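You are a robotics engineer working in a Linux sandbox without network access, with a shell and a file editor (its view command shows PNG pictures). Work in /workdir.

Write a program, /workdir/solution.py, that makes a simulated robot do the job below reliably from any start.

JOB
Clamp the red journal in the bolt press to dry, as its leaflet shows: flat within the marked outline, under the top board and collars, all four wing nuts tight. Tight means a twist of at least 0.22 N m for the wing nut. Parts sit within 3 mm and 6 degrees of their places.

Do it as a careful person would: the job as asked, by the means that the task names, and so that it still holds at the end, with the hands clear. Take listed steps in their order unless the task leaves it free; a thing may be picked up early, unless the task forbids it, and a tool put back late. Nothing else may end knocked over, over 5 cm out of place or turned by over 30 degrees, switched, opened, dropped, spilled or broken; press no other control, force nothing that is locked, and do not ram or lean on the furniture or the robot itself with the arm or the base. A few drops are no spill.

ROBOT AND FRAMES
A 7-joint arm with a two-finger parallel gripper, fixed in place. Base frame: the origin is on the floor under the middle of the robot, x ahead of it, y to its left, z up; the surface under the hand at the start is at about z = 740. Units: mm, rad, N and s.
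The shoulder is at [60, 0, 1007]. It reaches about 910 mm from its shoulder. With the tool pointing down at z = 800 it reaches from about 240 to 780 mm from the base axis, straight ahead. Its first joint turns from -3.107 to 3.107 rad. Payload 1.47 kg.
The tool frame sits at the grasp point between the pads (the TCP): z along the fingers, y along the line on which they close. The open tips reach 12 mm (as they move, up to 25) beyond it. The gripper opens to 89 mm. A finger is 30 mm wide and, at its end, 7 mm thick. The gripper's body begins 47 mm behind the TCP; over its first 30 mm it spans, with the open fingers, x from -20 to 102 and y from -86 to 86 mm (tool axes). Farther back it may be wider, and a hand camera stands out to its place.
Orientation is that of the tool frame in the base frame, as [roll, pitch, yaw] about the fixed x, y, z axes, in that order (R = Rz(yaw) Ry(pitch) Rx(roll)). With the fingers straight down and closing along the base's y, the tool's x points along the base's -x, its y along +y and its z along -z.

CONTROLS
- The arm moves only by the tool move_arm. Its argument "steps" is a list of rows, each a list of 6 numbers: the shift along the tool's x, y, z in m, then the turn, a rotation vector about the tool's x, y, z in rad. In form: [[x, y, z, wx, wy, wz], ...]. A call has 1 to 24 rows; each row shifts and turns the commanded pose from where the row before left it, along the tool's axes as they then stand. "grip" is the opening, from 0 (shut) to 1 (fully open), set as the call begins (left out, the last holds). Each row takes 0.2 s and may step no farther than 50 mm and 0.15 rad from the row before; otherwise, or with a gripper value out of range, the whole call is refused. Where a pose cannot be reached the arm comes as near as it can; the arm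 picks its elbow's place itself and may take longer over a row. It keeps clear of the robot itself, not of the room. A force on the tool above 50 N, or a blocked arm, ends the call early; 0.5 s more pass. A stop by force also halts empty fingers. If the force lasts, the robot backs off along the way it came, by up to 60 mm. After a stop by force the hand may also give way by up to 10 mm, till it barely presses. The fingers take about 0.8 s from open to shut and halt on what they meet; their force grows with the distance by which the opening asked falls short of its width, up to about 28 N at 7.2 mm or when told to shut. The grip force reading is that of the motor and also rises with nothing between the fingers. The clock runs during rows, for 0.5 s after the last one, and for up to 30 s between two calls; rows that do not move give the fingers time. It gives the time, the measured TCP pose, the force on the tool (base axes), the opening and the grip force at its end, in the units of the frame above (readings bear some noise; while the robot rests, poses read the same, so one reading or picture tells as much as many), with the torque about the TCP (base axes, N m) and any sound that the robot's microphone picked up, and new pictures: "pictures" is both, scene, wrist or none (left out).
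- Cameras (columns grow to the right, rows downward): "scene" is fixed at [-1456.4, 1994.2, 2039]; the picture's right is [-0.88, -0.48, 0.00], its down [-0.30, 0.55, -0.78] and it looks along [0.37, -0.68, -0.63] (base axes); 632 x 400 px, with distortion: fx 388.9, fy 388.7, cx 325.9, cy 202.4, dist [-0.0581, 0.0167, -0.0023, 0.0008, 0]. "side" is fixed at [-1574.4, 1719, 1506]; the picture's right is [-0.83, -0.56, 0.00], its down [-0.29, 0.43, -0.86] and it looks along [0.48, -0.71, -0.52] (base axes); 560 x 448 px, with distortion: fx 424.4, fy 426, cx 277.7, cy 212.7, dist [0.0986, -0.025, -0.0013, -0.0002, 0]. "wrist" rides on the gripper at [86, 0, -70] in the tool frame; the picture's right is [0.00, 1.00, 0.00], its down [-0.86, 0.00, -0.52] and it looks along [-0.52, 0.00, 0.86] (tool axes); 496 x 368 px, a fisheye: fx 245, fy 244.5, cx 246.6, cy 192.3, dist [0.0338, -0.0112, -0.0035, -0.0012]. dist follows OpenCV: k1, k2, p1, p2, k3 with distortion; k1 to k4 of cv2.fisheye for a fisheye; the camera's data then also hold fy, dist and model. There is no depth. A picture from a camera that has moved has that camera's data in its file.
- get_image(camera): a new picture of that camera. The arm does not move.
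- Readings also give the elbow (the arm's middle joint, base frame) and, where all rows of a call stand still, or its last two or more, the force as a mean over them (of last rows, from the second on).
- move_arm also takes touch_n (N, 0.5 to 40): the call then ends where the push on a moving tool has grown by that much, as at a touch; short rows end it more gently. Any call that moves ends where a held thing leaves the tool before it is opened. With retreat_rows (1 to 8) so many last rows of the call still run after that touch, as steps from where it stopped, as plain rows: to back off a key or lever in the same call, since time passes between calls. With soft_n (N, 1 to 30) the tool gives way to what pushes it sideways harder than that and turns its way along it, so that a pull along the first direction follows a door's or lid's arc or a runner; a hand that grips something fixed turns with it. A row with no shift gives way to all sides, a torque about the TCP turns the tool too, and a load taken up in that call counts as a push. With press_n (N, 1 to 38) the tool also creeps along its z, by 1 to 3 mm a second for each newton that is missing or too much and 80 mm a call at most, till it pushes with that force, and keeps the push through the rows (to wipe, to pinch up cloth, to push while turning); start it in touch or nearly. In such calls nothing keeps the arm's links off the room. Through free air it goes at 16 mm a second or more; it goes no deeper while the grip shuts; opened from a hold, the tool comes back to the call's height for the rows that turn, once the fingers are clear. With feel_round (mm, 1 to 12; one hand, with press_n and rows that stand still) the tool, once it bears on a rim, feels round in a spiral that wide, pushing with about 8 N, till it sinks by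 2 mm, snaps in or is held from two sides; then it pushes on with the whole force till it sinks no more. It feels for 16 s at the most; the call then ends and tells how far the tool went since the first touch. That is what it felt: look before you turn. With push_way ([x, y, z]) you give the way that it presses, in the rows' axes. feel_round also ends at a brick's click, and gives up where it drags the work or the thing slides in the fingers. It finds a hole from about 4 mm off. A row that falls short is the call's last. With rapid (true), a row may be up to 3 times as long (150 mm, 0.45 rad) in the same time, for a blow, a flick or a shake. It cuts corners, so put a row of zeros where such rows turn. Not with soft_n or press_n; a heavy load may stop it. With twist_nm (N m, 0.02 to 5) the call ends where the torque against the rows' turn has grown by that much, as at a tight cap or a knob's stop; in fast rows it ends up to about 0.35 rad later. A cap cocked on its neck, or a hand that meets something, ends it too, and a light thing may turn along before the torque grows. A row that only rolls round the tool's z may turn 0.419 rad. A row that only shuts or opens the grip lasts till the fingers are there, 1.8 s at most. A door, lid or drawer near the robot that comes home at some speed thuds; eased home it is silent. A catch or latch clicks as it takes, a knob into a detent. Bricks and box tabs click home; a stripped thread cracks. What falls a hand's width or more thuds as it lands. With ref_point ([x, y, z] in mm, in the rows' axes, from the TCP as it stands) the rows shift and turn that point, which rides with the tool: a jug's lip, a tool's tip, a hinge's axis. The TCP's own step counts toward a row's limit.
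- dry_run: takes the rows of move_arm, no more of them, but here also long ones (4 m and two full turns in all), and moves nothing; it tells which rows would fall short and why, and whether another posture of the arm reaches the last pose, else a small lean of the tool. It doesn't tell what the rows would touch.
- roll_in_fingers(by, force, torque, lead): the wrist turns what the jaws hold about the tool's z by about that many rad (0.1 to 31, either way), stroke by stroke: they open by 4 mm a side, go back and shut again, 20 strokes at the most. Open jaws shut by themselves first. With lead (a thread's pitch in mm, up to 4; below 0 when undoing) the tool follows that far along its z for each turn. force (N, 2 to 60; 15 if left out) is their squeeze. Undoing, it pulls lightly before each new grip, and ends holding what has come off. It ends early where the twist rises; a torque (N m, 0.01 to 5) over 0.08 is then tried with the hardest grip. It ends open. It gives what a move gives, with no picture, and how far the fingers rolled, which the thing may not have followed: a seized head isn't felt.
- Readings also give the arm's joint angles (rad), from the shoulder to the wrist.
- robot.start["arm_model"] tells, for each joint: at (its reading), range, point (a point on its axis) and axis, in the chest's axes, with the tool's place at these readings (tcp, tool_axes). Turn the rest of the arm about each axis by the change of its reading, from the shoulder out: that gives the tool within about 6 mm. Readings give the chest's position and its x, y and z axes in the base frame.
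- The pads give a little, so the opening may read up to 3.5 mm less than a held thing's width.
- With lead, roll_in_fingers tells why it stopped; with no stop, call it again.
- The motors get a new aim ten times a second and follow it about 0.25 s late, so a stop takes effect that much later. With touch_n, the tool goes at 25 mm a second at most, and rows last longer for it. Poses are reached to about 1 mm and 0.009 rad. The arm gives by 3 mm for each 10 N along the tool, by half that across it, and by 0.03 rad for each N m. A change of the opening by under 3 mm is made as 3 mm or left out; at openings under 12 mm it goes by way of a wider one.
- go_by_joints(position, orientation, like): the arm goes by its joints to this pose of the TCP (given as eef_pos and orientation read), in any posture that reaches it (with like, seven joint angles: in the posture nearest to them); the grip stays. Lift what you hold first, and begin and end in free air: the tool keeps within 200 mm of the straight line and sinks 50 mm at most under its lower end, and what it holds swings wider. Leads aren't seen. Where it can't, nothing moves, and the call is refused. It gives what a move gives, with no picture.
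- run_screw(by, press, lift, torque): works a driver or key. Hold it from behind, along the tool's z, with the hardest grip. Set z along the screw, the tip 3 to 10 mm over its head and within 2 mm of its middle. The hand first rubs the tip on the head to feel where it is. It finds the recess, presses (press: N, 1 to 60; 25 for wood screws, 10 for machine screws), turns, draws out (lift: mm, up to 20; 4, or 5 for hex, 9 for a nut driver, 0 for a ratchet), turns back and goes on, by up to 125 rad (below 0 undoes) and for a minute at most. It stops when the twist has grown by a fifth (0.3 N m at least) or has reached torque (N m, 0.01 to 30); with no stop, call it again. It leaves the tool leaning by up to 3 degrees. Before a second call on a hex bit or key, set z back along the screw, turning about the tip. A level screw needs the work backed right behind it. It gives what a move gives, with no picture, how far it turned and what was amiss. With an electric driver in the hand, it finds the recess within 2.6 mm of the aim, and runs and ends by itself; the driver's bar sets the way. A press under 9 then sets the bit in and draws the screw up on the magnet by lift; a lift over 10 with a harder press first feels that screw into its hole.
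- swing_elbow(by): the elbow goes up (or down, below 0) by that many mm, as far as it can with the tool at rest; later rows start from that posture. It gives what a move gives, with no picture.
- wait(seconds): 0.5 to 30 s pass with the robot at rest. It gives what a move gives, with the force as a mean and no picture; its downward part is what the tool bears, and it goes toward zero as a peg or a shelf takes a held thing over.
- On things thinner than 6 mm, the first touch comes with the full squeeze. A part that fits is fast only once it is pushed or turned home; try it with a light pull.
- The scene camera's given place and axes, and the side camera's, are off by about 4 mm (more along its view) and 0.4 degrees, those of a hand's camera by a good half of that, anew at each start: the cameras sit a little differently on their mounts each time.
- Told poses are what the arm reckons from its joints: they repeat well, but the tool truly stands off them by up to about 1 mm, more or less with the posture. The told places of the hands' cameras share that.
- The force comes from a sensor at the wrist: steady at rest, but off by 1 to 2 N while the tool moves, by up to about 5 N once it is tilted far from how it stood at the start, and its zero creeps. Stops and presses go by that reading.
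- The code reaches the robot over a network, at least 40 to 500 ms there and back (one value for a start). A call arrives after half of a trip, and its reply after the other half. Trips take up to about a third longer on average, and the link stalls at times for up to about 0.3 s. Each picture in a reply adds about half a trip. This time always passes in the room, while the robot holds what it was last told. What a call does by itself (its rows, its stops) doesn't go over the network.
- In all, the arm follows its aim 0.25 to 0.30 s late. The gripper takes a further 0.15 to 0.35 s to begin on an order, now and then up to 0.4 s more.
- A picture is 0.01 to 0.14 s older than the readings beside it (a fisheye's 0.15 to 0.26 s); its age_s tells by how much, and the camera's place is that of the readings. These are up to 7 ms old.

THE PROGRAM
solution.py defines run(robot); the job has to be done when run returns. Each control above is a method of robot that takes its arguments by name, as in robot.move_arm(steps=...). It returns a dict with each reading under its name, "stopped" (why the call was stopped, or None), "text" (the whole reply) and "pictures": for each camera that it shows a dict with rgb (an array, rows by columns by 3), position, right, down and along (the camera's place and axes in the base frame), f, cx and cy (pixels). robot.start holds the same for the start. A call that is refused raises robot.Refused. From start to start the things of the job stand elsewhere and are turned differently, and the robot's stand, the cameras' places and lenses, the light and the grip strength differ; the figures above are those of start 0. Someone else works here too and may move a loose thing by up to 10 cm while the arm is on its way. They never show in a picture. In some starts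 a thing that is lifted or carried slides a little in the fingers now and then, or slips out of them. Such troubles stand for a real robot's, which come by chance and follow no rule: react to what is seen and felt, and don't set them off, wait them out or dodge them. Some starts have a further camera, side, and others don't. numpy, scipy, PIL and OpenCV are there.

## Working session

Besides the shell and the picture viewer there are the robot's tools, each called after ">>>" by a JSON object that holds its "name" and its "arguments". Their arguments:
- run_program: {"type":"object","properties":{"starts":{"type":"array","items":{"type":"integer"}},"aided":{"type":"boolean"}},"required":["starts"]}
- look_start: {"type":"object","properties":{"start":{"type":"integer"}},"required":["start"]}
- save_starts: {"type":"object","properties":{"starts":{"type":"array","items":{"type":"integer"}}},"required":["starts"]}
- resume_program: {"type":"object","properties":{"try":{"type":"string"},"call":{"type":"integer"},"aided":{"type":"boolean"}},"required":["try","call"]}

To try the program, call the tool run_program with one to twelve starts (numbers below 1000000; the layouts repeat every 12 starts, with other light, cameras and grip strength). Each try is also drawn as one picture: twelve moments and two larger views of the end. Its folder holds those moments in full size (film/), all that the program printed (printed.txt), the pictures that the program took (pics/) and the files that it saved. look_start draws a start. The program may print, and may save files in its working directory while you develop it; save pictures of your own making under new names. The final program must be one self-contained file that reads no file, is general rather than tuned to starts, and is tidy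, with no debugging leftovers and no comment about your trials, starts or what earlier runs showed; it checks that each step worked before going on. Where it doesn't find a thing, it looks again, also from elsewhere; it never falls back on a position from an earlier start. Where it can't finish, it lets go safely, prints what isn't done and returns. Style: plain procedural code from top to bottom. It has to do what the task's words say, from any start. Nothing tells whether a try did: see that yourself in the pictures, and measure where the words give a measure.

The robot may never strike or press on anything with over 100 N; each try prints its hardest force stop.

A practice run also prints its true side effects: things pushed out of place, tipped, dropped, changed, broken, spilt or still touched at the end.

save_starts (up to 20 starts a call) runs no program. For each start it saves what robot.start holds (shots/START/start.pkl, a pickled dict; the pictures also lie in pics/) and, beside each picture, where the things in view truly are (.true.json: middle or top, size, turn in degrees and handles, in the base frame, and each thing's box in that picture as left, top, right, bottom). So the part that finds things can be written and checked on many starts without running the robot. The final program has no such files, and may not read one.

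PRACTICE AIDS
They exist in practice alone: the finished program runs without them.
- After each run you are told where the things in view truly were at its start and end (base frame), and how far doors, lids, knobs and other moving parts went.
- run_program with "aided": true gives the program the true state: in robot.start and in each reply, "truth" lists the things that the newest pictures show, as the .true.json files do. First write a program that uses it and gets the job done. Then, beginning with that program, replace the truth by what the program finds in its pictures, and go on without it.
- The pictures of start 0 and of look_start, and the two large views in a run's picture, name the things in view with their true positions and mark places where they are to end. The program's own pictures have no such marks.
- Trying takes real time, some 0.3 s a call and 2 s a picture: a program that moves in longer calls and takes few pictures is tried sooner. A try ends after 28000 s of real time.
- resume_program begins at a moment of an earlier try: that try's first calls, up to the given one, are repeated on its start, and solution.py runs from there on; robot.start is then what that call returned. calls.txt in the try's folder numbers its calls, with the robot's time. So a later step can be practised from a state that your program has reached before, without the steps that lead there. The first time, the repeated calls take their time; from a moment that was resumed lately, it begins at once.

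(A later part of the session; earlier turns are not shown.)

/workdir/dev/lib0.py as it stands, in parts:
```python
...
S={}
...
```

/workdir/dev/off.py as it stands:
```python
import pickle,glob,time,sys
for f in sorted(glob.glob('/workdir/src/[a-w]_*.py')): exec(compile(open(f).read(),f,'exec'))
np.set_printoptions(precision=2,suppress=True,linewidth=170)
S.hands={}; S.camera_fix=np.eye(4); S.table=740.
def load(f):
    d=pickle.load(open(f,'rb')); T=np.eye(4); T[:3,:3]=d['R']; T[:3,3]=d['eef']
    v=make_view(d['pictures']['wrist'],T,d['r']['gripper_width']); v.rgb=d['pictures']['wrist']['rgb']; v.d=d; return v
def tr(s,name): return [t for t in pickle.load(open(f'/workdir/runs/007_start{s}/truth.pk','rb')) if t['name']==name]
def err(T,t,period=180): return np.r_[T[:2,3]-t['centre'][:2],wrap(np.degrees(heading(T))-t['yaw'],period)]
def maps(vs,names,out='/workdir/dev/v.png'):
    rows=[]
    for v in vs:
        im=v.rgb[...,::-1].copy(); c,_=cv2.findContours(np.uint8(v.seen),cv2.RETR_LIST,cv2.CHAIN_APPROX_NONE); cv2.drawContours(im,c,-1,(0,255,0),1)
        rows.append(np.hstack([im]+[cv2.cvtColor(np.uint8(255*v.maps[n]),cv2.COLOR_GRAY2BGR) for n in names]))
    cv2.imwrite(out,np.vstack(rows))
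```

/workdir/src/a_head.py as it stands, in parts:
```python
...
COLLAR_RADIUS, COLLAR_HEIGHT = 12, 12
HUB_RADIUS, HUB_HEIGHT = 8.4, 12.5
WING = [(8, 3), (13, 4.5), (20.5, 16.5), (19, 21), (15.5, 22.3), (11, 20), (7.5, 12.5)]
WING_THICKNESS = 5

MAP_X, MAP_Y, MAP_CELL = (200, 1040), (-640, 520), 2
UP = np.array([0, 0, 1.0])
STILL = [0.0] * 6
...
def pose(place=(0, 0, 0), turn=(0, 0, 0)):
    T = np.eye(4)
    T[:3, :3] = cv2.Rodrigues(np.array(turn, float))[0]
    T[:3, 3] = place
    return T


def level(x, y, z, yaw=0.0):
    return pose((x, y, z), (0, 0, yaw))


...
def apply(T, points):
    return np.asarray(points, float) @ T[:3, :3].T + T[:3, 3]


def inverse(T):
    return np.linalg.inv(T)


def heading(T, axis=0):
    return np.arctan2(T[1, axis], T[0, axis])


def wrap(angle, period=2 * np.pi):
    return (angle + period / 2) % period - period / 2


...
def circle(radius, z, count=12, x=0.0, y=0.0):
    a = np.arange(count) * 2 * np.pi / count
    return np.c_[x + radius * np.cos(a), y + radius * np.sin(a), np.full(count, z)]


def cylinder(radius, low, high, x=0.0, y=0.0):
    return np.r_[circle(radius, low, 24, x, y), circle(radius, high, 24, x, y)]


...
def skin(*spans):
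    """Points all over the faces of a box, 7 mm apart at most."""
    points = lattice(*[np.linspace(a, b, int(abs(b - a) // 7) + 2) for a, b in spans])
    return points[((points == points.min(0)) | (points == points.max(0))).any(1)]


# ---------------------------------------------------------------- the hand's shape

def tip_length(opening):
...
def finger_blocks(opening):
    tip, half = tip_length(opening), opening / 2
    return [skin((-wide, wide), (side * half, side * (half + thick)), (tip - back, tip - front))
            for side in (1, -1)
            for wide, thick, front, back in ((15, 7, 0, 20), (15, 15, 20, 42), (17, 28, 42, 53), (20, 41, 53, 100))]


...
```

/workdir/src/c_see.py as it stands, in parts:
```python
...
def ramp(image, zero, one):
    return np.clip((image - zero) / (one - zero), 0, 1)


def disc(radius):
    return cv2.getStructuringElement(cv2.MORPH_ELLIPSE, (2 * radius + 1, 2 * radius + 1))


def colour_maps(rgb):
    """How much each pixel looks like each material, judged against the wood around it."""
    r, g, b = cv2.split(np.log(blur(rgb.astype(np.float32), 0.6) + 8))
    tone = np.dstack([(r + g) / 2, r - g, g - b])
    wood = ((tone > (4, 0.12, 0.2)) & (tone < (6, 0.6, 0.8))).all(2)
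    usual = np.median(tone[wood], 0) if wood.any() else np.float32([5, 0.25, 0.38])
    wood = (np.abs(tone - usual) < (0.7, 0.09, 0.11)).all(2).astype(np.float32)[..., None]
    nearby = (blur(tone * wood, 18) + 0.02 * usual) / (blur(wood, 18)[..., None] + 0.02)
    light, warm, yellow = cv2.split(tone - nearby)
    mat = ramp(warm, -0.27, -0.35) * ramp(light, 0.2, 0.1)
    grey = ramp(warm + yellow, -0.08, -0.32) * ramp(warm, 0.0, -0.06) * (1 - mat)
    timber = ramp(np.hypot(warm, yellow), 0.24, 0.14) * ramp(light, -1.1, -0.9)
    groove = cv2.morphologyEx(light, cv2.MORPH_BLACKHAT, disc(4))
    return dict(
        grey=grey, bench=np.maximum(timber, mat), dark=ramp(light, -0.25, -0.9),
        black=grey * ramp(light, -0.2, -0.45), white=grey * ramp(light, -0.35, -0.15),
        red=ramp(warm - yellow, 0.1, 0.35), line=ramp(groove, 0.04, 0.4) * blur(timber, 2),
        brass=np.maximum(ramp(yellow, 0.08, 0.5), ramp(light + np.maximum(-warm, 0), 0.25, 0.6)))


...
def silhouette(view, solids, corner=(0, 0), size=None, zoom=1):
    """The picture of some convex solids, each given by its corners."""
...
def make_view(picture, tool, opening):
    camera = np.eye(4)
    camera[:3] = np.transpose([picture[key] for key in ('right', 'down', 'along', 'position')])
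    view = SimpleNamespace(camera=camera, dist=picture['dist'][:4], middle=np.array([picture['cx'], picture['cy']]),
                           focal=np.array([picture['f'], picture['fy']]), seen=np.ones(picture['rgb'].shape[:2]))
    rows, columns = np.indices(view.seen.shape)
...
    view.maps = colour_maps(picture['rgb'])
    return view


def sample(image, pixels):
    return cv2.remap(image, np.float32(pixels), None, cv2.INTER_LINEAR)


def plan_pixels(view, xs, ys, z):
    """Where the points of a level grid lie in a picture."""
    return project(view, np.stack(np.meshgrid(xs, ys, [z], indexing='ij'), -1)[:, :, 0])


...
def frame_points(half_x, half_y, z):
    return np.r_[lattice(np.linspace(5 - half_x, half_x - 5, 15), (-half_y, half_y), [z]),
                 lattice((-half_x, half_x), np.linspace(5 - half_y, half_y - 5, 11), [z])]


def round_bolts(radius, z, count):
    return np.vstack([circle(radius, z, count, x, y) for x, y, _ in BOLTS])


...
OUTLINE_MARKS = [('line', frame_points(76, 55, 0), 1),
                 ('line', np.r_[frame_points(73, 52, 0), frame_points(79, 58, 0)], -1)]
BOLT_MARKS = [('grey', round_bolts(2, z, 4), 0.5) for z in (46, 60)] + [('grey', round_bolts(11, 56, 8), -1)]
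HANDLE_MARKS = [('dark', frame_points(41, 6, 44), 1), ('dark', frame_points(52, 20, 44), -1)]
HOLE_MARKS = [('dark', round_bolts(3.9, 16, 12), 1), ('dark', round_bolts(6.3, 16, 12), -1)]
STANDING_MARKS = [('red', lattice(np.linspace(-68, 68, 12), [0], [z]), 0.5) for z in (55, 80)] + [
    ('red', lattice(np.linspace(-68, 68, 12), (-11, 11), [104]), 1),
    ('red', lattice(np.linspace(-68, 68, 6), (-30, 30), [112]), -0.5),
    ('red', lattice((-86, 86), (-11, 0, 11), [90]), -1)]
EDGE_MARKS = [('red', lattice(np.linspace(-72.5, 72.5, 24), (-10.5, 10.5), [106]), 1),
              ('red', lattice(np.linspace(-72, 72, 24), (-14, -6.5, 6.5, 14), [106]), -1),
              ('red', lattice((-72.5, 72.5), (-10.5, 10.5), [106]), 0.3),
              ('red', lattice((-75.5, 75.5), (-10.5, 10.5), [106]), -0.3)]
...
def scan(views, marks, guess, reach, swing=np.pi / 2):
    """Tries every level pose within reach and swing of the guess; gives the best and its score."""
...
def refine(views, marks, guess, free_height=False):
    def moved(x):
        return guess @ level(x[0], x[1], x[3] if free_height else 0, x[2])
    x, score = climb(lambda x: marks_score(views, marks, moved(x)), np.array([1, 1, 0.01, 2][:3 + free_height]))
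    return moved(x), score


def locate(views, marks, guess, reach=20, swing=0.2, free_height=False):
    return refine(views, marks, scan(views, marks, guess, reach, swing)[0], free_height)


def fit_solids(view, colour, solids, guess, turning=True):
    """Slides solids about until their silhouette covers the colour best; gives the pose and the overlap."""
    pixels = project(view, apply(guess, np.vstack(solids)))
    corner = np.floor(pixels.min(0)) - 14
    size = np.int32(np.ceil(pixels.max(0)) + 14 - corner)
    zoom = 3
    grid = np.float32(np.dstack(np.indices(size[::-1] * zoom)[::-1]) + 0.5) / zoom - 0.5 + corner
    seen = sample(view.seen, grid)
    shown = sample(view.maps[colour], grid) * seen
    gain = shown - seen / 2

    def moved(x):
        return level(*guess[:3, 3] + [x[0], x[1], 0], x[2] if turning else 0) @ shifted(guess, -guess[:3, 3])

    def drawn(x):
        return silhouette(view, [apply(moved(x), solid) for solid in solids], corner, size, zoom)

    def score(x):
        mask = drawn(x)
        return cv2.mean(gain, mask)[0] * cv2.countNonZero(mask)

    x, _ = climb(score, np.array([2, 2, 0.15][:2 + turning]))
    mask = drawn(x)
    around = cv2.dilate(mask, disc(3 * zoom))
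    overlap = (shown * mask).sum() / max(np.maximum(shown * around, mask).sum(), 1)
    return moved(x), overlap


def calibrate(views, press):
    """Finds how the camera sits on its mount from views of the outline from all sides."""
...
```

View /workdir/dev/v.png

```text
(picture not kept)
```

```bash
cd /workdir; python3 - <<'E'
import re
s=open('src/c_see.py').read()
s=s.replace("""    outside = np.hypot(columns - view.middle[0], rows - view.middle[1]) > 1.05 * view.focal[0]
    hand = finger_blocks(opening) + [skin((-38, 38), (-54, 54), (-90, -74))]
    hidden = cv2.dilate(silhouette(view, [apply(tool, block) for block in hand]), disc(2))
    view.seen = np.float32(~outside & (hidden == 0))
""","""    inside = np.hypot(columns - view.middle[0], rows - view.middle[1]) < 1.05 * view.focal[0]
    above_body = rows < view.middle[1] + 0.57 * view.focal[1]
    fingers = cv2.dilate(silhouette(view, [apply(tool, block) for block in finger_blocks(opening)]), disc(2))
    view.seen = np.float32(inside & above_body & (fingers == 0))
""")
open('src/c_see.py','w').write(s)
E
cat > dev/t7.py <<'E'
exec(open('/workdir/dev/off.py').read())
for s in range(12):
    S.camera_fix=np.eye(4); t0=time.time()
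    D=f'runs/007_start{s}/'
    sur=[load(D+f'sur{i}.pkl') for i in range(3)]
    P,sp=scan(sur,OUTLINE_MARKS+BOLT_MARKS,level(560,-60,774),400)
    e0=err(P,tr(s,'bolt press')[0])
    pv=[load(D+f'press{i}.pkl') for i in range(4)]
    P,res=calibrate(pv,P)
    print(s,'press',e0,round(sp,2),'cal',err(P,tr(s,'bolt press')[0]),round(res,2),S.camera_fix[:3,3],np.degrees(cv2.Rodrigues(S.camera_fix[:3,:3])[0].ravel()))
    pickle.dump((S.camera_fix,P),open(D+'fix.pk','wb'))
    d=lambda T:(lambda M:np.r_[M[:2,3],np.degrees(heading(M))])(inverse(P)@T)
    bolts=[cylinder(4,24,64,x,y) for x,y,_ in BOLTS]
    print('    outline',*[(lambda T,sc:np.r_[d(T),sc])(*refine([v],OUTLINE_MARKS,P)) for v in pv])
    print('    bolts  ',*[(lambda T,sc:np.r_[d(T),sc])(*fit_solids(v,'grey',bolts,P)) for v in pv])
    B,sb=scan(sur,HANDLE_MARKS+HOLE_MARKS,level(560,-60,740),450); J,sj=scan(sur,STANDING_MARKS,level(560,-60,748),400)
    o=f"    board {err(B,tr(s,'top board')[0])} {sb:.2f}"
    try: B,sb=locate([load(D+'board.pkl')],HOLE_MARKS,B,free_height=True); o+=f" -> {err(B,tr(s,'top board')[0])} {B[2,3]:.1f} {sb:.2f}"
    except FileNotFoundError: pass
    o+=f" journal {err(J,tr(s,'red journal')[0])} {sj:.2f}"
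    J,sj=locate([load(D+'book.pkl')],EDGE_MARKS,J,free_height=True)
    print(o,f"-> {err(J,tr(s,'red journal')[0])} {J[2,3]:.1f} {sj:.2f}  t {time.time()-t0:.1f}")
E
python3 dev/t7.py
```

```text
0 press [-3.   3.  -0.5] 0.86 cal [-1.38 -0.55 -0.05] 0.08 [ 2.12 -2.1   3.4 ] [ 0.05  0.2  -0.29]
    outline [-0.05 -0.06 -0.09  0.67] [ 0.03 -0.08 -0.01  0.69] [-0.12 -0.01  0.1   0.67] [0.11 0.03 0.02 0.7 ]
    bolts   [-0.19  0.42  0.07  0.57] [ 0.36 -0.02  0.11  0.72] [ 0.83  0.18 -0.08  0.6 ] [0.38 0.73 0.1  0.79]
    board [ 1.   12.   -6.68] 0.61 -> [-1.4   0.08  0.48] 739.8 0.92 journal [-1.   -2.    0.76] 1.52 -> [-1.34 -0.86  0.35] 748.2 1.24  t 4.1
1 press [-1.   -2.    0.64] 0.95 cal [ 1.15 -0.62  0.24] 0.14 [-0.96 -0.89 -3.33] [ 0.14 -0.07  0.  ]
    outline [-0.29 -0.31  0.07  0.5 ] [-0.07  0.35 -0.02  0.51] [ 0.21 -0.04  0.1   0.52] [ 0.11 -0.14 -0.13  0.51]
    bolts   [-0.83 -0.79 -0.18  0.63] [-0.34  0.51  0.1   0.63] [ 0.17  0.54 -0.2   0.61] [-0.55 -0.18  0.13  0.61]
    board [-258.   -133.     89.52] 0.82 -> [-277.97 -119.19   80.12] 740.2 0.12 journal [0.   0.   0.31] 1.40 -> [ 1.26 -1.03  0.22] 747.1 1.28  t 3.9
2 press [-3.    2.    0.41] 0.84 cal [-1.25  0.71  0.48] 0.09 [ 1.18 -1.19  0.49] [-0.    0.14 -0.23]
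    outline [-0.14 -0.06 -0.07  0.39] [ 0.06 -0.03  0.07  0.38] [-0.13  0.07 -0.01  0.42] [ 0.29 -0.04  0.07  0.42]
    bolts   [0.14 0.22 0.18 0.57] [0.68 0.39 0.06 0.76] [ 0.29  0.2  -0.21  0.59] [-0.07  0.54  0.13  0.81]
    board [-377.    -36.     78.79] 0.65 journal [1.   0.   0.31] 1.07 -> [ 0.42  0.8  -0.15] 745.9 1.19  t 4.0
3 press [ 5.   -1.    1.22] 0.83 cal [ 0.06 -2.09  1.01] 0.09 [ 1.46  2.58 -0.04] [ 0.04  0.17 -0.3 ]
    outline [ 0.04 -0.16  0.01  0.61] [-0.13  0.02  0.04  0.61] [-0.06  0.1  -0.05  0.64] [0.12 0.11 0.03 0.61]
    bolts   [-0.38  0.39 -0.01  0.57] [-0.28  0.67  0.06  0.7 ] [ 0.1   0.55 -0.06  0.61] [ 0.29  0.88 -0.04  0.76]
    board [-300.    145.     47.89] 0.74 -> [-285.16  128.42   44.42] 740.1 0.04 journal [ 2.   -3.    0.12] 1.12 -> [ 0.21 -1.32  0.81] 746.0 1.27  t 3.8
4 press [ 1.   -3.    0.31] 0.74 cal [ 0.05 -1.89  0.37] 0.08 [ 1.02 -0.16  3.39] [ 0.02  0.08 -0.13]
    outline [ 0.04 -0.06  0.04  0.48] [-0.11 -0.04  0.14  0.49] [-0.06  0.02 -0.03  0.49] [ 0.04  0.05 -0.06  0.46]
    bolts   [-0.    0.1   0.06  0.55] [ 0.28  0.18 -0.07  0.62] [0.1  0.5  0.02 0.62] [0.26 0.89 0.   0.65]
    board [ 2.    5.   -2.33] 0.56 -> [-0.27 -1.38 -0.07] 739.3 0.78 journal [-1.  -2.  -0.6] 1.12 -> [ 0.49 -2.14  0.2 ] 746.8 1.26  t 3.8
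5 press [-2.   -4.   -0.18] 0.88 cal [-0.95 -1.    0.2 ] 0.13 [-1.44 -2.08  1.49] [ 0.01 -0.11  0.12]
    outline [-0.07 -0.01  0.13  0.59] [-0.12  0.17 -0.2   0.6 ] [0.18 0.06 0.05 0.57] [-0.05 -0.18  0.01  0.6 ]
    bolts   [-0.69  0.05 -0.12  0.75] [-0.64  0.58  0.1   0.61] [ 0.1   0.39 -0.16  0.75] [-0.38 -0.26  0.16  0.6 ]
    board [-333.    -56.     52.52] 0.74 -> [-343.14  -35.63   64.15] 740.3 0.05 journal [ 1.  -1.  -1.6] 1.35 -> [-0.36 -0.24 -0.03] 746.4 1.26  t 3.9
6 press [1.   5.   0.44] 0.9 cal [1.09 1.2  0.19] 0.11 [ 2.15 -0.74 -1.15] [-0.    0.06 -0.12]
    outline [ 0.16 -0.09 -0.01  0.32] [-0.04  0.13 -0.01  0.32] [ 0.06 -0.26  0.09  0.31] [-0.17  0.24 -0.11  0.32]
    bolts   [ 0.6   0.51 -0.2   0.62] [ 0.15  0.15 -0.05  0.63] [ 0.02 -0.6  -0.13  0.62] [0.43 0.55 0.16 0.61]
    board [  -8.   -132.    -73.84] 0.48 -> [  -2.81 -153.21  -86.31] 733.0 0.20 journal [-10.   -20.     0.02] 0.92 -> [1.42 0.44 0.01] 745.7 1.11  t 3.9
7 press [3.   1.   0.68] 0.75 cal [ 0.63  0.91 -0.1 ] 0.07 [-0.85  1.2   1.  ] [-0.03 -0.06  0.23]
    outline [0.04 0.03 0.   0.38] [ 0.04 -0.03  0.01  0.39] [-0.13 -0.06 -0.07  0.37] [-0.03  0.08  0.02  0.37]
    bolts   [0.08 0.75 0.05 0.53] [0.63 0.34 0.22 0.76] [ 0.55  0.11 -0.25  0.59] [0.23 0.83 0.11 0.7 ]
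    board [ 2.   10.   -4.86] 0.58 -> [ 0.76  0.19 -0.62] 739.2 0.66 journal [ 0.    0.   -0.05] 1.11 -> [ 1.02 -0.13 -0.58] 746.1 1.23  t 4.3
8 press [ 4.    3.   -0.31] 0.95 cal [ 1.61 -0.56 -0.25] 0.13 [ 2.34  1.93 -1.72] [ 0.07  0.12 -0.2 ]
    outline [ 0.32 -0.02  0.14  0.51] [-0.04 -0.15 -0.02  0.5 ] [-0.03 -0.02 -0.05  0.49] [-0.08  0.18 -0.03  0.5 ]
    bolts   [ 0.5  -0.21  0.08  0.6 ] [0.71 0.03 0.36 0.77] [-0.07 -0.37  0.06  0.58] [0.39 0.38 0.14 0.78]
    board [-221.    10.    63.7] 0.56 -> [-239.13   -8.86   52.43] 740.3 0.07 journal [ -4.   -22.     0.48] 1.04 -> [ 1.38 -0.73 -0.03] 746.4 1.27  t 3.9
9 press [1.  1.  0.5] 0.8 cal [0.52 0.52 0.44] 0.09 [0.14 0.26 0.34] [-0.05  0.06 -0.02]
    outline [ 0.02  0.04 -0.1   0.53] [ 0.06 -0.12  0.05  0.55] [-0.12  0.   -0.04  0.52] [0.03 0.   0.11 0.54]
    bolts   [-0.21  0.37 -0.11  0.58] [ 0.51 -0.1   0.03  0.78] [ 0.59  0.21 -0.1   0.6 ] [0.2  0.36 0.08 0.79]
    board [ 2.  19.   4.5] 0.58 -> [ 0.53 -0.1   0.9 ] 739.4 0.79 journal [4.   0.   0.31] 1.30 -> [1.18 0.12 0.25] 746.3 1.27  t 4.0
10 press [-1.    0.    0.06] 0.97 cal [-1.24 -0.3  -0.2 ] 0.1 [-0.54 -0.4   1.3 ] [0.04 0.02 0.11]
    outline [ 0.16 -0.02 -0.01  0.59] [-0.1   0.03  0.14  0.57] [ 0.17 -0.08 -0.07  0.6 ] [-0.27  0.02 -0.07  0.59]
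    bolts   [0.32 0.2  0.15 0.6 ] [0.71 0.06 0.15 0.78] [ 0.47  0.05 -0.    0.62] [-0.22  0.33  0.25  0.8 ]
    board [-416.   -35.    59.7] 0.69 journal [-2.   -1.    0.95] 1.25 -> [-0.57 -1.21  0.11] 746.3 1.27  t 3.9
11 press [0. 0. 0.] 0.91 cal [ 0.12 -1.32  0.2 ] 0.12 [ 1.34  0.04 -2.29] [ 0.04  0.13 -0.22]
    outline [-0.27 -0.01 -0.    0.47] [ 0.05  0.15 -0.07  0.5 ] [0.09 0.11 0.11 0.5 ] [ 0.12 -0.18 -0.05  0.48]
    bolts   [-1.04 -0.52 -0.04  0.6 ] [-0.3   0.14  0.02  0.6 ] [0.18 0.37 0.01 0.62] [-0.19  0.12  0.21  0.59]
    board [-2.   21.   10.87] 0.57 -> [ 0.39 -2.22  0.13] 739.4 0.72 journal [ 0.   -3.    0.67] 1.15 -> [ 0.48 -2.34 -0.11] 746.1 1.28  t 4.3
```

View /workdir/dev/v2.png

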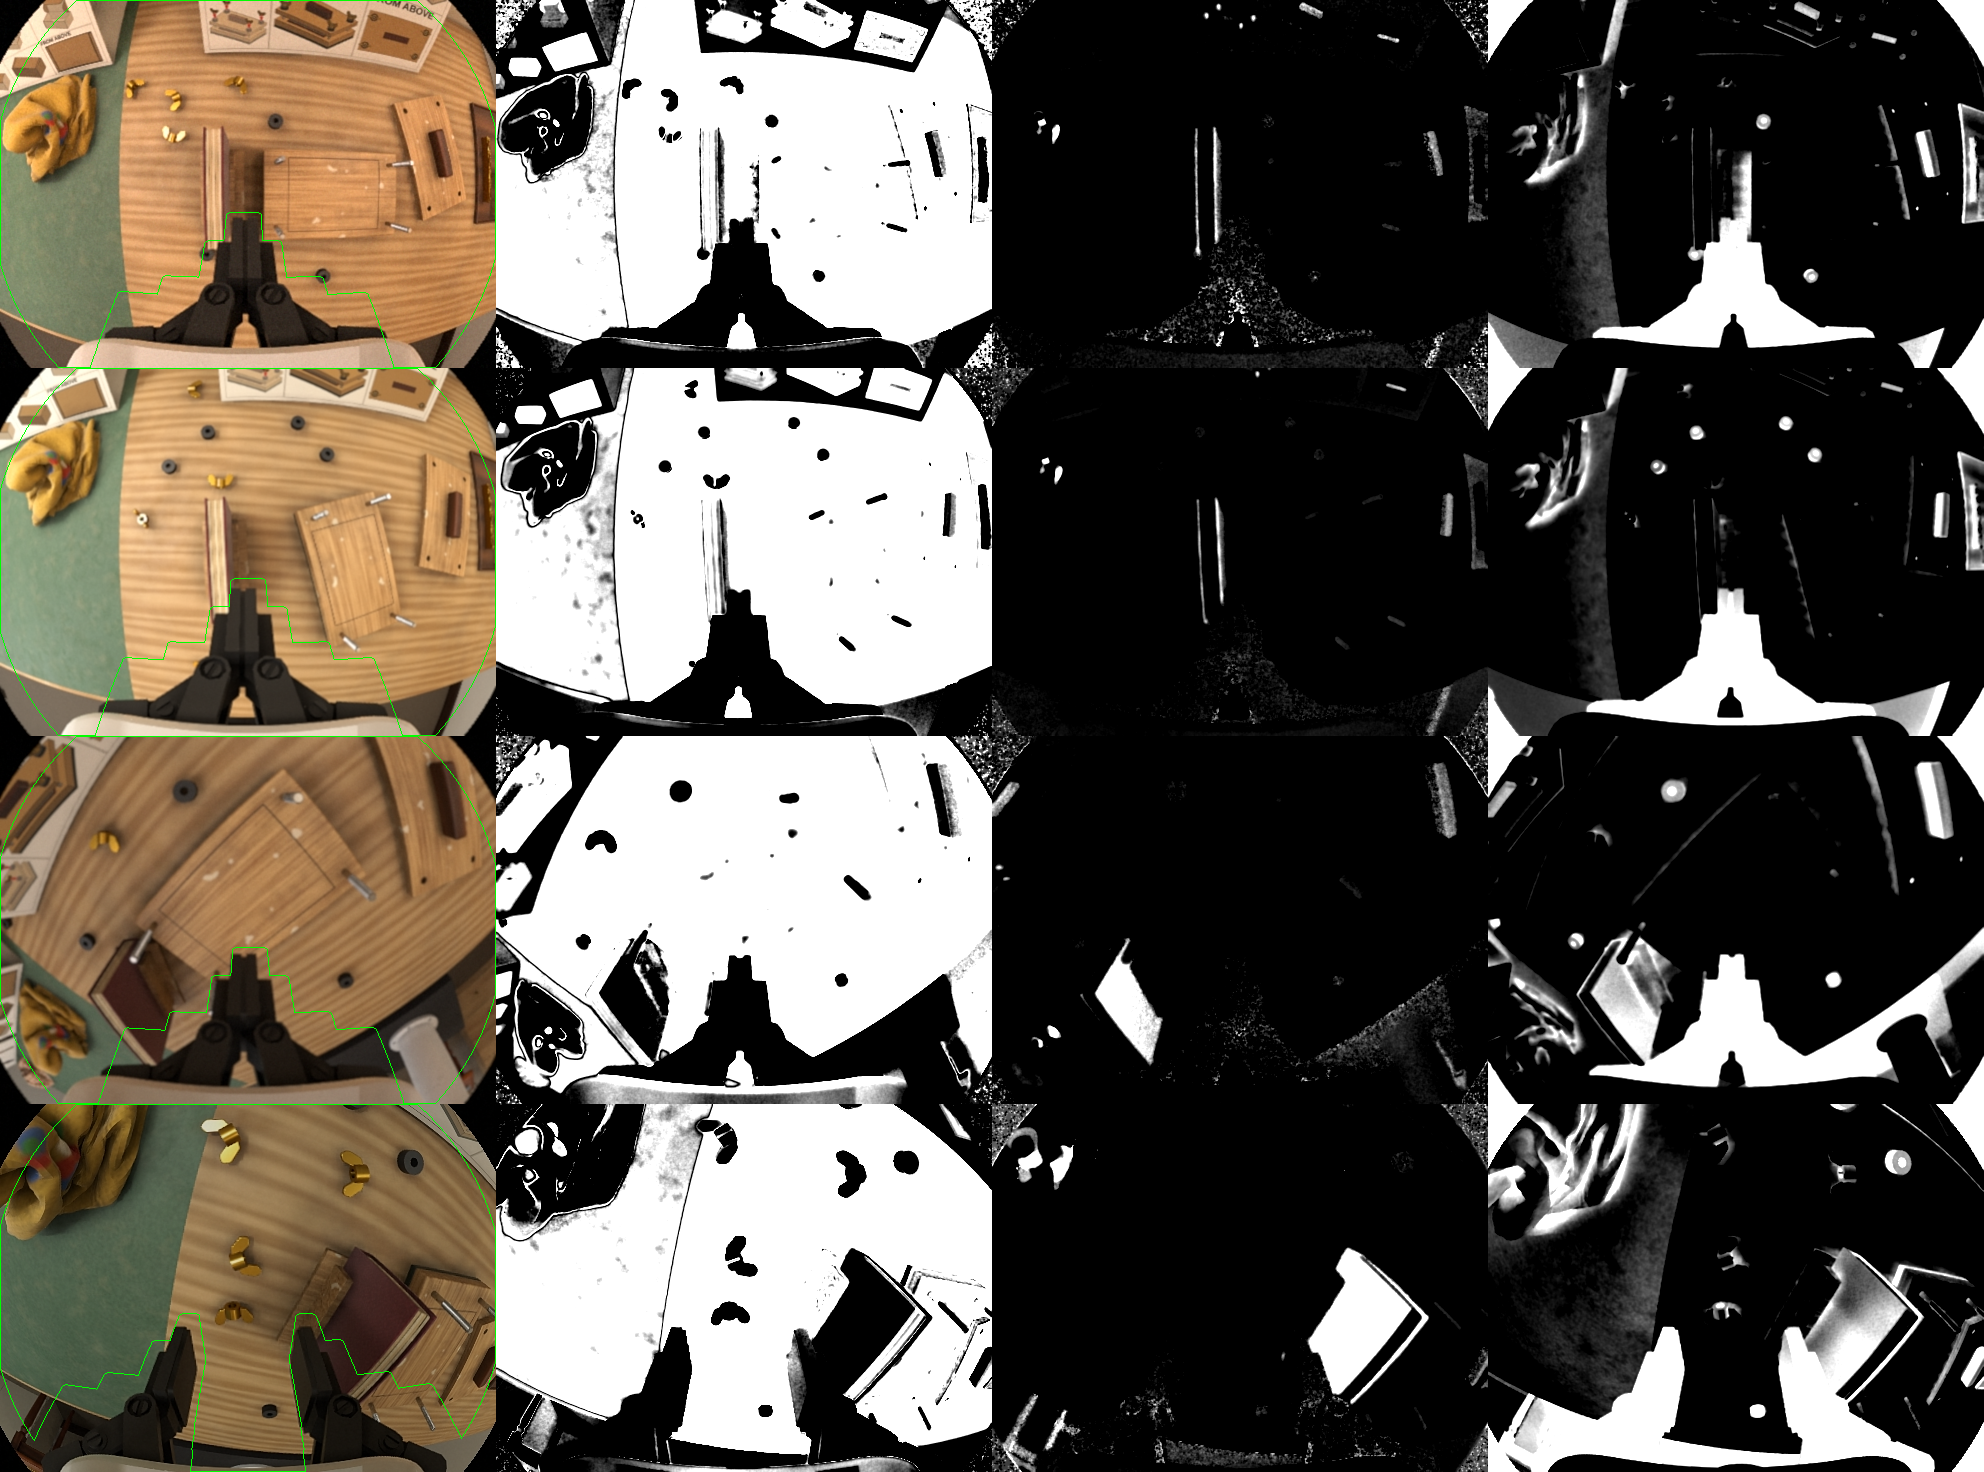

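```bash
cd /workdir; python3 - <<'E'
s=open('src/c_see.py').read()
s=s.replace("""HANDLE_MARKS = [('dark', frame_points(41, 6, 44), 1), ('dark', frame_points(52, 20, 44), -1)]
""","""HANDLE_MARKS = [('dark', frame_points(41, 6, 40), 1), ('red', frame_points(41, 6, 40), 1),
                ('dark', frame_points(56, 26, 30), -1), ('bench', frame_points(56, 26, 30), 1),
                ('bench', frame_points(80, 55, 16), 1)]
BOARD_MARKS = HANDLE_MARKS + [('line', round_bolts(2, 16, 4), 1), ('line', round_bolts(9, 16, 8), -1)]
""")
s=s.replace("""    overlap = (shown * mask).sum() / max(np.maximum(shown * around, mask).sum(), 1)
""","""    overlap = (shown * mask).sum() / max(np.maximum(shown * around, mask * seen).sum(), mask.sum() / 2, 1)
""")
s=s.replace("""    timber = ramp(np.hypot(warm, yellow), 0.24, 0.14) * ramp(light, -1.1, -0.9)
""","""    timber = ramp(np.hypot(warm, yellow), 0.24, 0.14) * ramp(tone[..., 0] - usual[0], -0.8, -0.55)
""")
open('src/c_see.py','w').write(s)
s=open('src/a_head.py').read()
s=s.replace("MAP_X, MAP_Y, MAP_CELL = (200, 1040), (-640, 520), 2\n","CELL = 2\nMAP_X, MAP_Y = np.arange(160, 1060, CELL), np.arange(-700, 700, CELL)\nCLUTTER_HEIGHT, LEAFLET_HEIGHT = 75, 270\n")
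s=s.replace("""# ---------------------------------------------------------------- the hand's shape
""","""# ---------------------------------------------------------------- shapes

COLLAR = [cylinder(COLLAR_RADIUS, 0, COLLAR_HEIGHT)]
NUT = [cylinder(HUB_RADIUS, 0, HUB_HEIGHT)] + [
    np.array([(side * x, y * WING_THICKNESS / 2, z) for x, z in WING for y in (1, -1)]) for side in (1, -1)]
SHAPES = dict(collar=COLLAR, nut=NUT)
COLOURS = dict(collar='grey', nut='brass')
RADII = dict(collar=COLLAR_RADIUS, nut=HUB_RADIUS)

""")
open('src/a_head.py','w').write(s)
E
cat > src/d_map.py <<'E'
# ---------------------------------------------------------------- loose parts and obstacles

def large_patches(mask, least):
    _, labels, stats, _ = cv2.connectedComponentsWithStats(np.uint8(mask), connectivity=4)
    return np.float32((stats[labels, cv2.CC_STAT_AREA] >= least) & (labels > 0))


def map_clutter(views):
    """Heights of whatever else stands on the table: all that no view shows as bare table."""
    bare = paper = False
    for view in views:
        pixels = plan_pixels(view, MAP_X, MAP_Y, S.table)
        bench = cv2.morphologyEx(view.maps['bench'] * view.seen, cv2.MORPH_CLOSE, disc(1))
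        bare = bare | (sample(large_patches(bench > 0.5, 9000), pixels) > 0.5)
        paper = paper | (sample(large_patches(view.maps['white'] * view.seen > 0.5, 1200), pixels) > 0.5)
    taken = cv2.morphologyEx(np.uint8(~bare), cv2.MORPH_OPEN, disc(9))
    tall = cv2.dilate(np.uint8(paper) & taken, disc(20))
    return np.float32(taken * np.where(tall, LEAFLET_HEIGHT, CLUTTER_HEIGHT))


def spot_parts(view, surface, covered):
    """Patches in one view that may be collars or nuts on a level surface, as (kind, x, y)."""
    pixels = plan_pixels(view, MAP_X, MAP_Y, surface + 8)
    seen = sample(view.seen * (1 - covered), pixels)
    bench = sample(view.maps['bench'], pixels)
    spots = []
    for kind, colour, longest in (('collar', 'black', 44), ('nut', 'brass', 58)):
        patches = cv2.morphologyEx(np.uint8(sample(view.maps[colour], pixels) * seen > 0.4), cv2.MORPH_CLOSE, disc(2))
        _, labels, stats, middles = cv2.connectedComponentsWithStats(patches)
        for (_, _, width, height, area), (j, i) in zip(stats[1:], middles[1:]):
            if area * CELL ** 2 < 200 or max(width, height) * CELL > longest:
                continue
            ring = circle(longest / 2 / CELL + 3, 0, 24, j, i)[None, :, :2]
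            if np.mean(sample(bench * seen, ring)) > 0.55:
                spots.append((kind, MAP_X[0] + i * CELL, MAP_Y[0] + j * CELL))
    return spots


def resting_poses(kind, place):
    """The ways in which a part can stand or lie with its middle at a place."""
    turns = np.arange(0, 2 * np.pi, np.pi / 8)
    lying = pose((0, 0, RADII[kind]), (np.pi / 2, 0, 0)) @ pose((0, 0, -10 if kind == 'nut' else -6))
    standing = [level(*place, yaw) for yaw in turns[:8 if kind == 'nut' else 1]]
    return standing + [level(*place, yaw) @ lying for yaw in turns[:16 if kind == 'nut' else 8]]


def is_upright(T):
    return T[2, 2] > 0.9


def fit_part(view, kind, place):
    """The pose of a part near a place, and how well it matches the picture."""
    colour, solids = COLOURS[kind], SHAPES[kind]

    def rough(T):
        mask = silhouette(view, [apply(T, solid) for solid in solids])
        return (cv2.mean(view.maps[colour], mask)[0] - 0.5) * cv2.countNonZero(mask)

    poses = sorted(resting_poses(kind, place), key=rough, reverse=True)
    tried = [T for T in poses if is_upright(T)][:2] + [T for T in poses if not is_upright(T)][:4]
    fits = [fit_solids(view, colour, solids, T) for T in tried]
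    return max(fits, key=lambda fit: fit[1] + (0.03 if kind == 'collar' and is_upright(fit[0]) else 0))


E
cat > dev/t8.py <<'E'
exec(open('/workdir/dev/off.py').read())
ims=[]
for s in range(12):
    D=f'runs/007_start{s}/'; S.camera_fix,P=pickle.load(open(D+'fix.pk','rb')); t0=time.time()
    sur=[load(D+f'sur{i}.pkl') for i in range(4)]
    B,sb=scan(sur[:3],BOARD_MARKS,level(560,-60,740),450)
    print(s,f"board {err(B,tr(s,'top board')[0])} {sb:.2f}")
    H=map_clutter(sur); im=cv2.cvtColor(np.uint8(255-H*0.8),cv2.COLOR_GRAY2BGR)
    T=[('nut',t) for t in tr(s,'wing nut')]+[('collar',t) for t in tr(s,'black collar')]
    px=lambda x,y:(int((y-MAP_Y[0])/2),int((x-MAP_X[0])/2))
    for k,t in T: cv2.circle(im,px(*t['centre'][:2]),10,(0,160,0),1)
    cnt=np.zeros(8,int); false=[]
    for v in sur:
        for k,x,y in spot_parts(v,740,0):
            cv2.circle(im,px(x,y),4,(0,0,255) if k=='nut' else (255,0,0),-1)
            d=[np.hypot(x-t['centre'][0],y-t['centre'][1])+99*(k!=kk) for kk,t in T]
            if min(d)<12: cnt[np.argmin(d)]+=1
            else: false.append((k,int(x),int(y)))
    print('   ',cnt,false)
    ims.append(cv2.resize(im[::-1,::-1],None,fx=0.7,fy=0.7,interpolation=cv2.INTER_AREA))
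    for i,(k,t) in enumerate(T[:6]):
        try: v=load(D+f'part{i}.pkl')
        except FileNotFoundError: continue
        M,ov=fit_part(v,k,[t['centre'][0]+3,t['centre'][1]-3,740]); c=apply(M,[0,0,11 if k=='nut' else 6])
        print('      ',k,is_upright(M),c[:2]-t['centre'][:2]-(P[:2,3]-tr(s,'bolt press')[0]['centre'][:2]),round(wrap(np.degrees(heading(M))-t['yaw'],360 if t['tilt'] else 180)) if k=='nut' else '',f'{ov:.2f}',end='')
    print(f'  t {time.time()-t0:.1f}')
cv2.imwrite('dev/v.png',np.vstack([np.hstack(ims[i:i+4]) for i in (0,4,8)]))
E
python3 dev/t8.py
```

```text
0 board [1.  0.  1.5] 3.37
    [2 2 4 3 2 4 2 4] [('collar', 809, 233), ('nut', 500, -647), ('nut', 506, -585), ('nut', 573, -646), ('nut', 576, -591), ('nut', 591, 34)]
       nut False [-0.48  0.18] 0 0.88       nut False [-0.88  0.46] 0 0.87       nut False [ 1.07 -0.19] 1 0.81       nut False [ 0.92 -0.33] -1 0.85       collar True [-2.89  0.36]  0.77       collar True [2.73 1.13]  0.76  t 3.5
1 board [2.   1.   1.13] 3.47
    [2 2 4 3 4 4 3 4] [('nut', 627, -597), ('nut', 628, -543), ('nut', 629, -495), ('nut', 632, -554), ('nut', 637, -500), ('nut', 546, 26), ('nut', 654, 175)]
       nut False [-1.32 -1.01] 0 0.87       nut False [-0.71 -1.23] 1 0.85       nut False [0.57 0.03] 1 0.85       nut False [-1.32 -0.93] 0 0.86       collar True [ 1.2  -0.27]  0.79       collar True [ 1.67 -0.38]  0.82  t 3.4
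2 board [-1.    0.    0.21] 3.49
    [2 2 4 4 3 4 4 4] [('nut', 578, -185)]
       nut False [ 0.69 -0.36] -1 0.81       nut True [-0.22 -0.49] -2 0.74       nut False [ 1.03 -0.65] 0 0.83       nut False [ 1.05 -0.22] -1 0.78       collar True [2.58 0.39]  0.76       collar True [3.17 0.12]  0.79  t 3.3
3 board [ 4.   -3.    0.41] 3.41
    [4 4 3 4 1 2 4 4] [('collar', 604, 252), ('nut', 585, -647), ('nut', 431, -267), ('collar', 454, -109), ('nut', 604, -162)]
       nut False [0.37 1.27] 0 0.85       nut False [ 0.03 -0.52] 1 0.87       nut False [-0.3  -0.16] 0 0.84       nut False [0.56 0.02] 1 0.81       collar False [ 0.96 -0.25]  0.82       collar False [1.19 0.75]  0.79  t 3.3
4 board [ 2.  -1.  -0.7] 3.54
    [4 4 3 4 2 3 1 2] [('nut', 547, 167), ('nut', 582, -645), ('nut', 317, -152), ('nut', 493, 554)]
       nut False [-0.17 -0.  ] 1 0.86       nut False [ 0.9  -0.85] -1 0.82       nut False [ 0.57 -0.22] 3 0.81       nut False [0.68 0.15] -1 0.84       collar False [1.43 1.19]  0.78       collar True [1.22 0.18]  0.75  t 3.2
5 board [1.   2.   0.13] 3.44
    [3 2 3 3 4 2 2 3] [('nut', 626, -650), ('nut', 628, -592)]
       nut False [2.92 0.85] 0 0.84       nut False [0.23 0.93] 0 0.86       nut False [0.2  0.53] 0 0.87       nut False [2.25 1.18] 0 0.84       collar True [ 4.34 -0.61]  0.77       collar False [2.61 0.39]  0.78  t 3.3
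6 board [ 2.    4.   -0.25] 3.48
    [2 4 2 4 2 3 4 4] [('nut', 576, -544), ('collar', 514, 393), ('nut', 579, -496), ('nut', 578, 353), ('nut', 1023, -153)]
       nut False [-0.25  0.12] -1 0.77       nut False [ 0.3  -0.27] 0 0.83       nut False [-1.23 -0.3 ] 0 0.86       nut False [0.58 1.39] 2 0.82       collar False [ 0.91 -0.21]  0.78       collar True [1.44 0.79]  0.82  t 3.5
7 board [0.   2.   0.05] 3.58
    [2 3 1 2 4 3 4 2] [('nut', 577, -642), ('nut', 690, -150)]
       nut False [0.43 0.25] -1 0.82       nut False [ 0.85 -1.01] 0 0.83       nut False [-0.1  -0.43] 0 0.87       nut False [ 0.3  -0.46] 1 0.81       collar True [ 1.91 -0.1 ]  0.78       collar False [ 1.86 -0.37]  0.79  t 3.2
8 board [ 5.    2.   -0.14] 3.46
    [2 4 2 2 2 3 3 4] [('nut', 579, -548), ('nut', 580, -490), ('nut', 578, -496), ('nut', 582, -435), ('nut', 629, 216)]
       nut False [ 0.81 -0.11] 0 0.85       nut False [1.57 0.35] 0 0.85       nut False [0.38 0.5 ] 1 0.85       nut False [-0.17  0.78] -1 0.86       collar True [2.48 2.12]  0.79       collar True [2.65 2.05]  0.82  t 3.4
9 board [ 2.   -1.    1.23] 3.50
    [2 3 3 3 3 4 4 2] [('nut', 511, -585), ('nut', 577, -644), ('nut', 578, -589), ('nut', 616, -274), ('nut', 752, 498)]
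       nut False [ 0.01 -0.94] 1 0.85       nut False [-0.68 -0.86] -1 0.86       nut False [-0.46  0.02] 2 0.86       nut False [-1.06  1.15] -1 0.85       collar True [1.4  1.57]  0.79       collar True [1.18 1.49]  0.81  t 3.5
10 board [-2.    1.    0.77] 3.39
    [3 2 4 4 2 2 4 2] [('nut', 627, -644), ('nut', 595, -132)]
       nut False [ 0.15 -0.02] 0 0.86       nut False [ 1.22 -0.74] 0 0.73       nut False [ 0.76 -0.14] 0 0.85       nut False [0.05 0.37] 1 0.84       collar False [ 1.57 -0.44]  0.76       collar True [-1.85 -0.05]  0.76  t 3.4
11 board [ 2.    1.   -0.59] 3.33
    [4 2 4 4 2 2 2 4] [('nut', 580, -642), ('nut', 480, -80), ('nut', 597, -65), ('nut', 630, 560)]
       nut False [ 1.03 -0.43] 1 0.78       nut False [-0.15  0.28] 0 0.87       nut False [ 0.94 -1.53] 1 0.84       nut False [ 1.45 -1.37] 2 0.83       collar False [ 0.43 -0.93]  0.79       collar False [ 1.4  -0.71]  0.74  t 3.4
```

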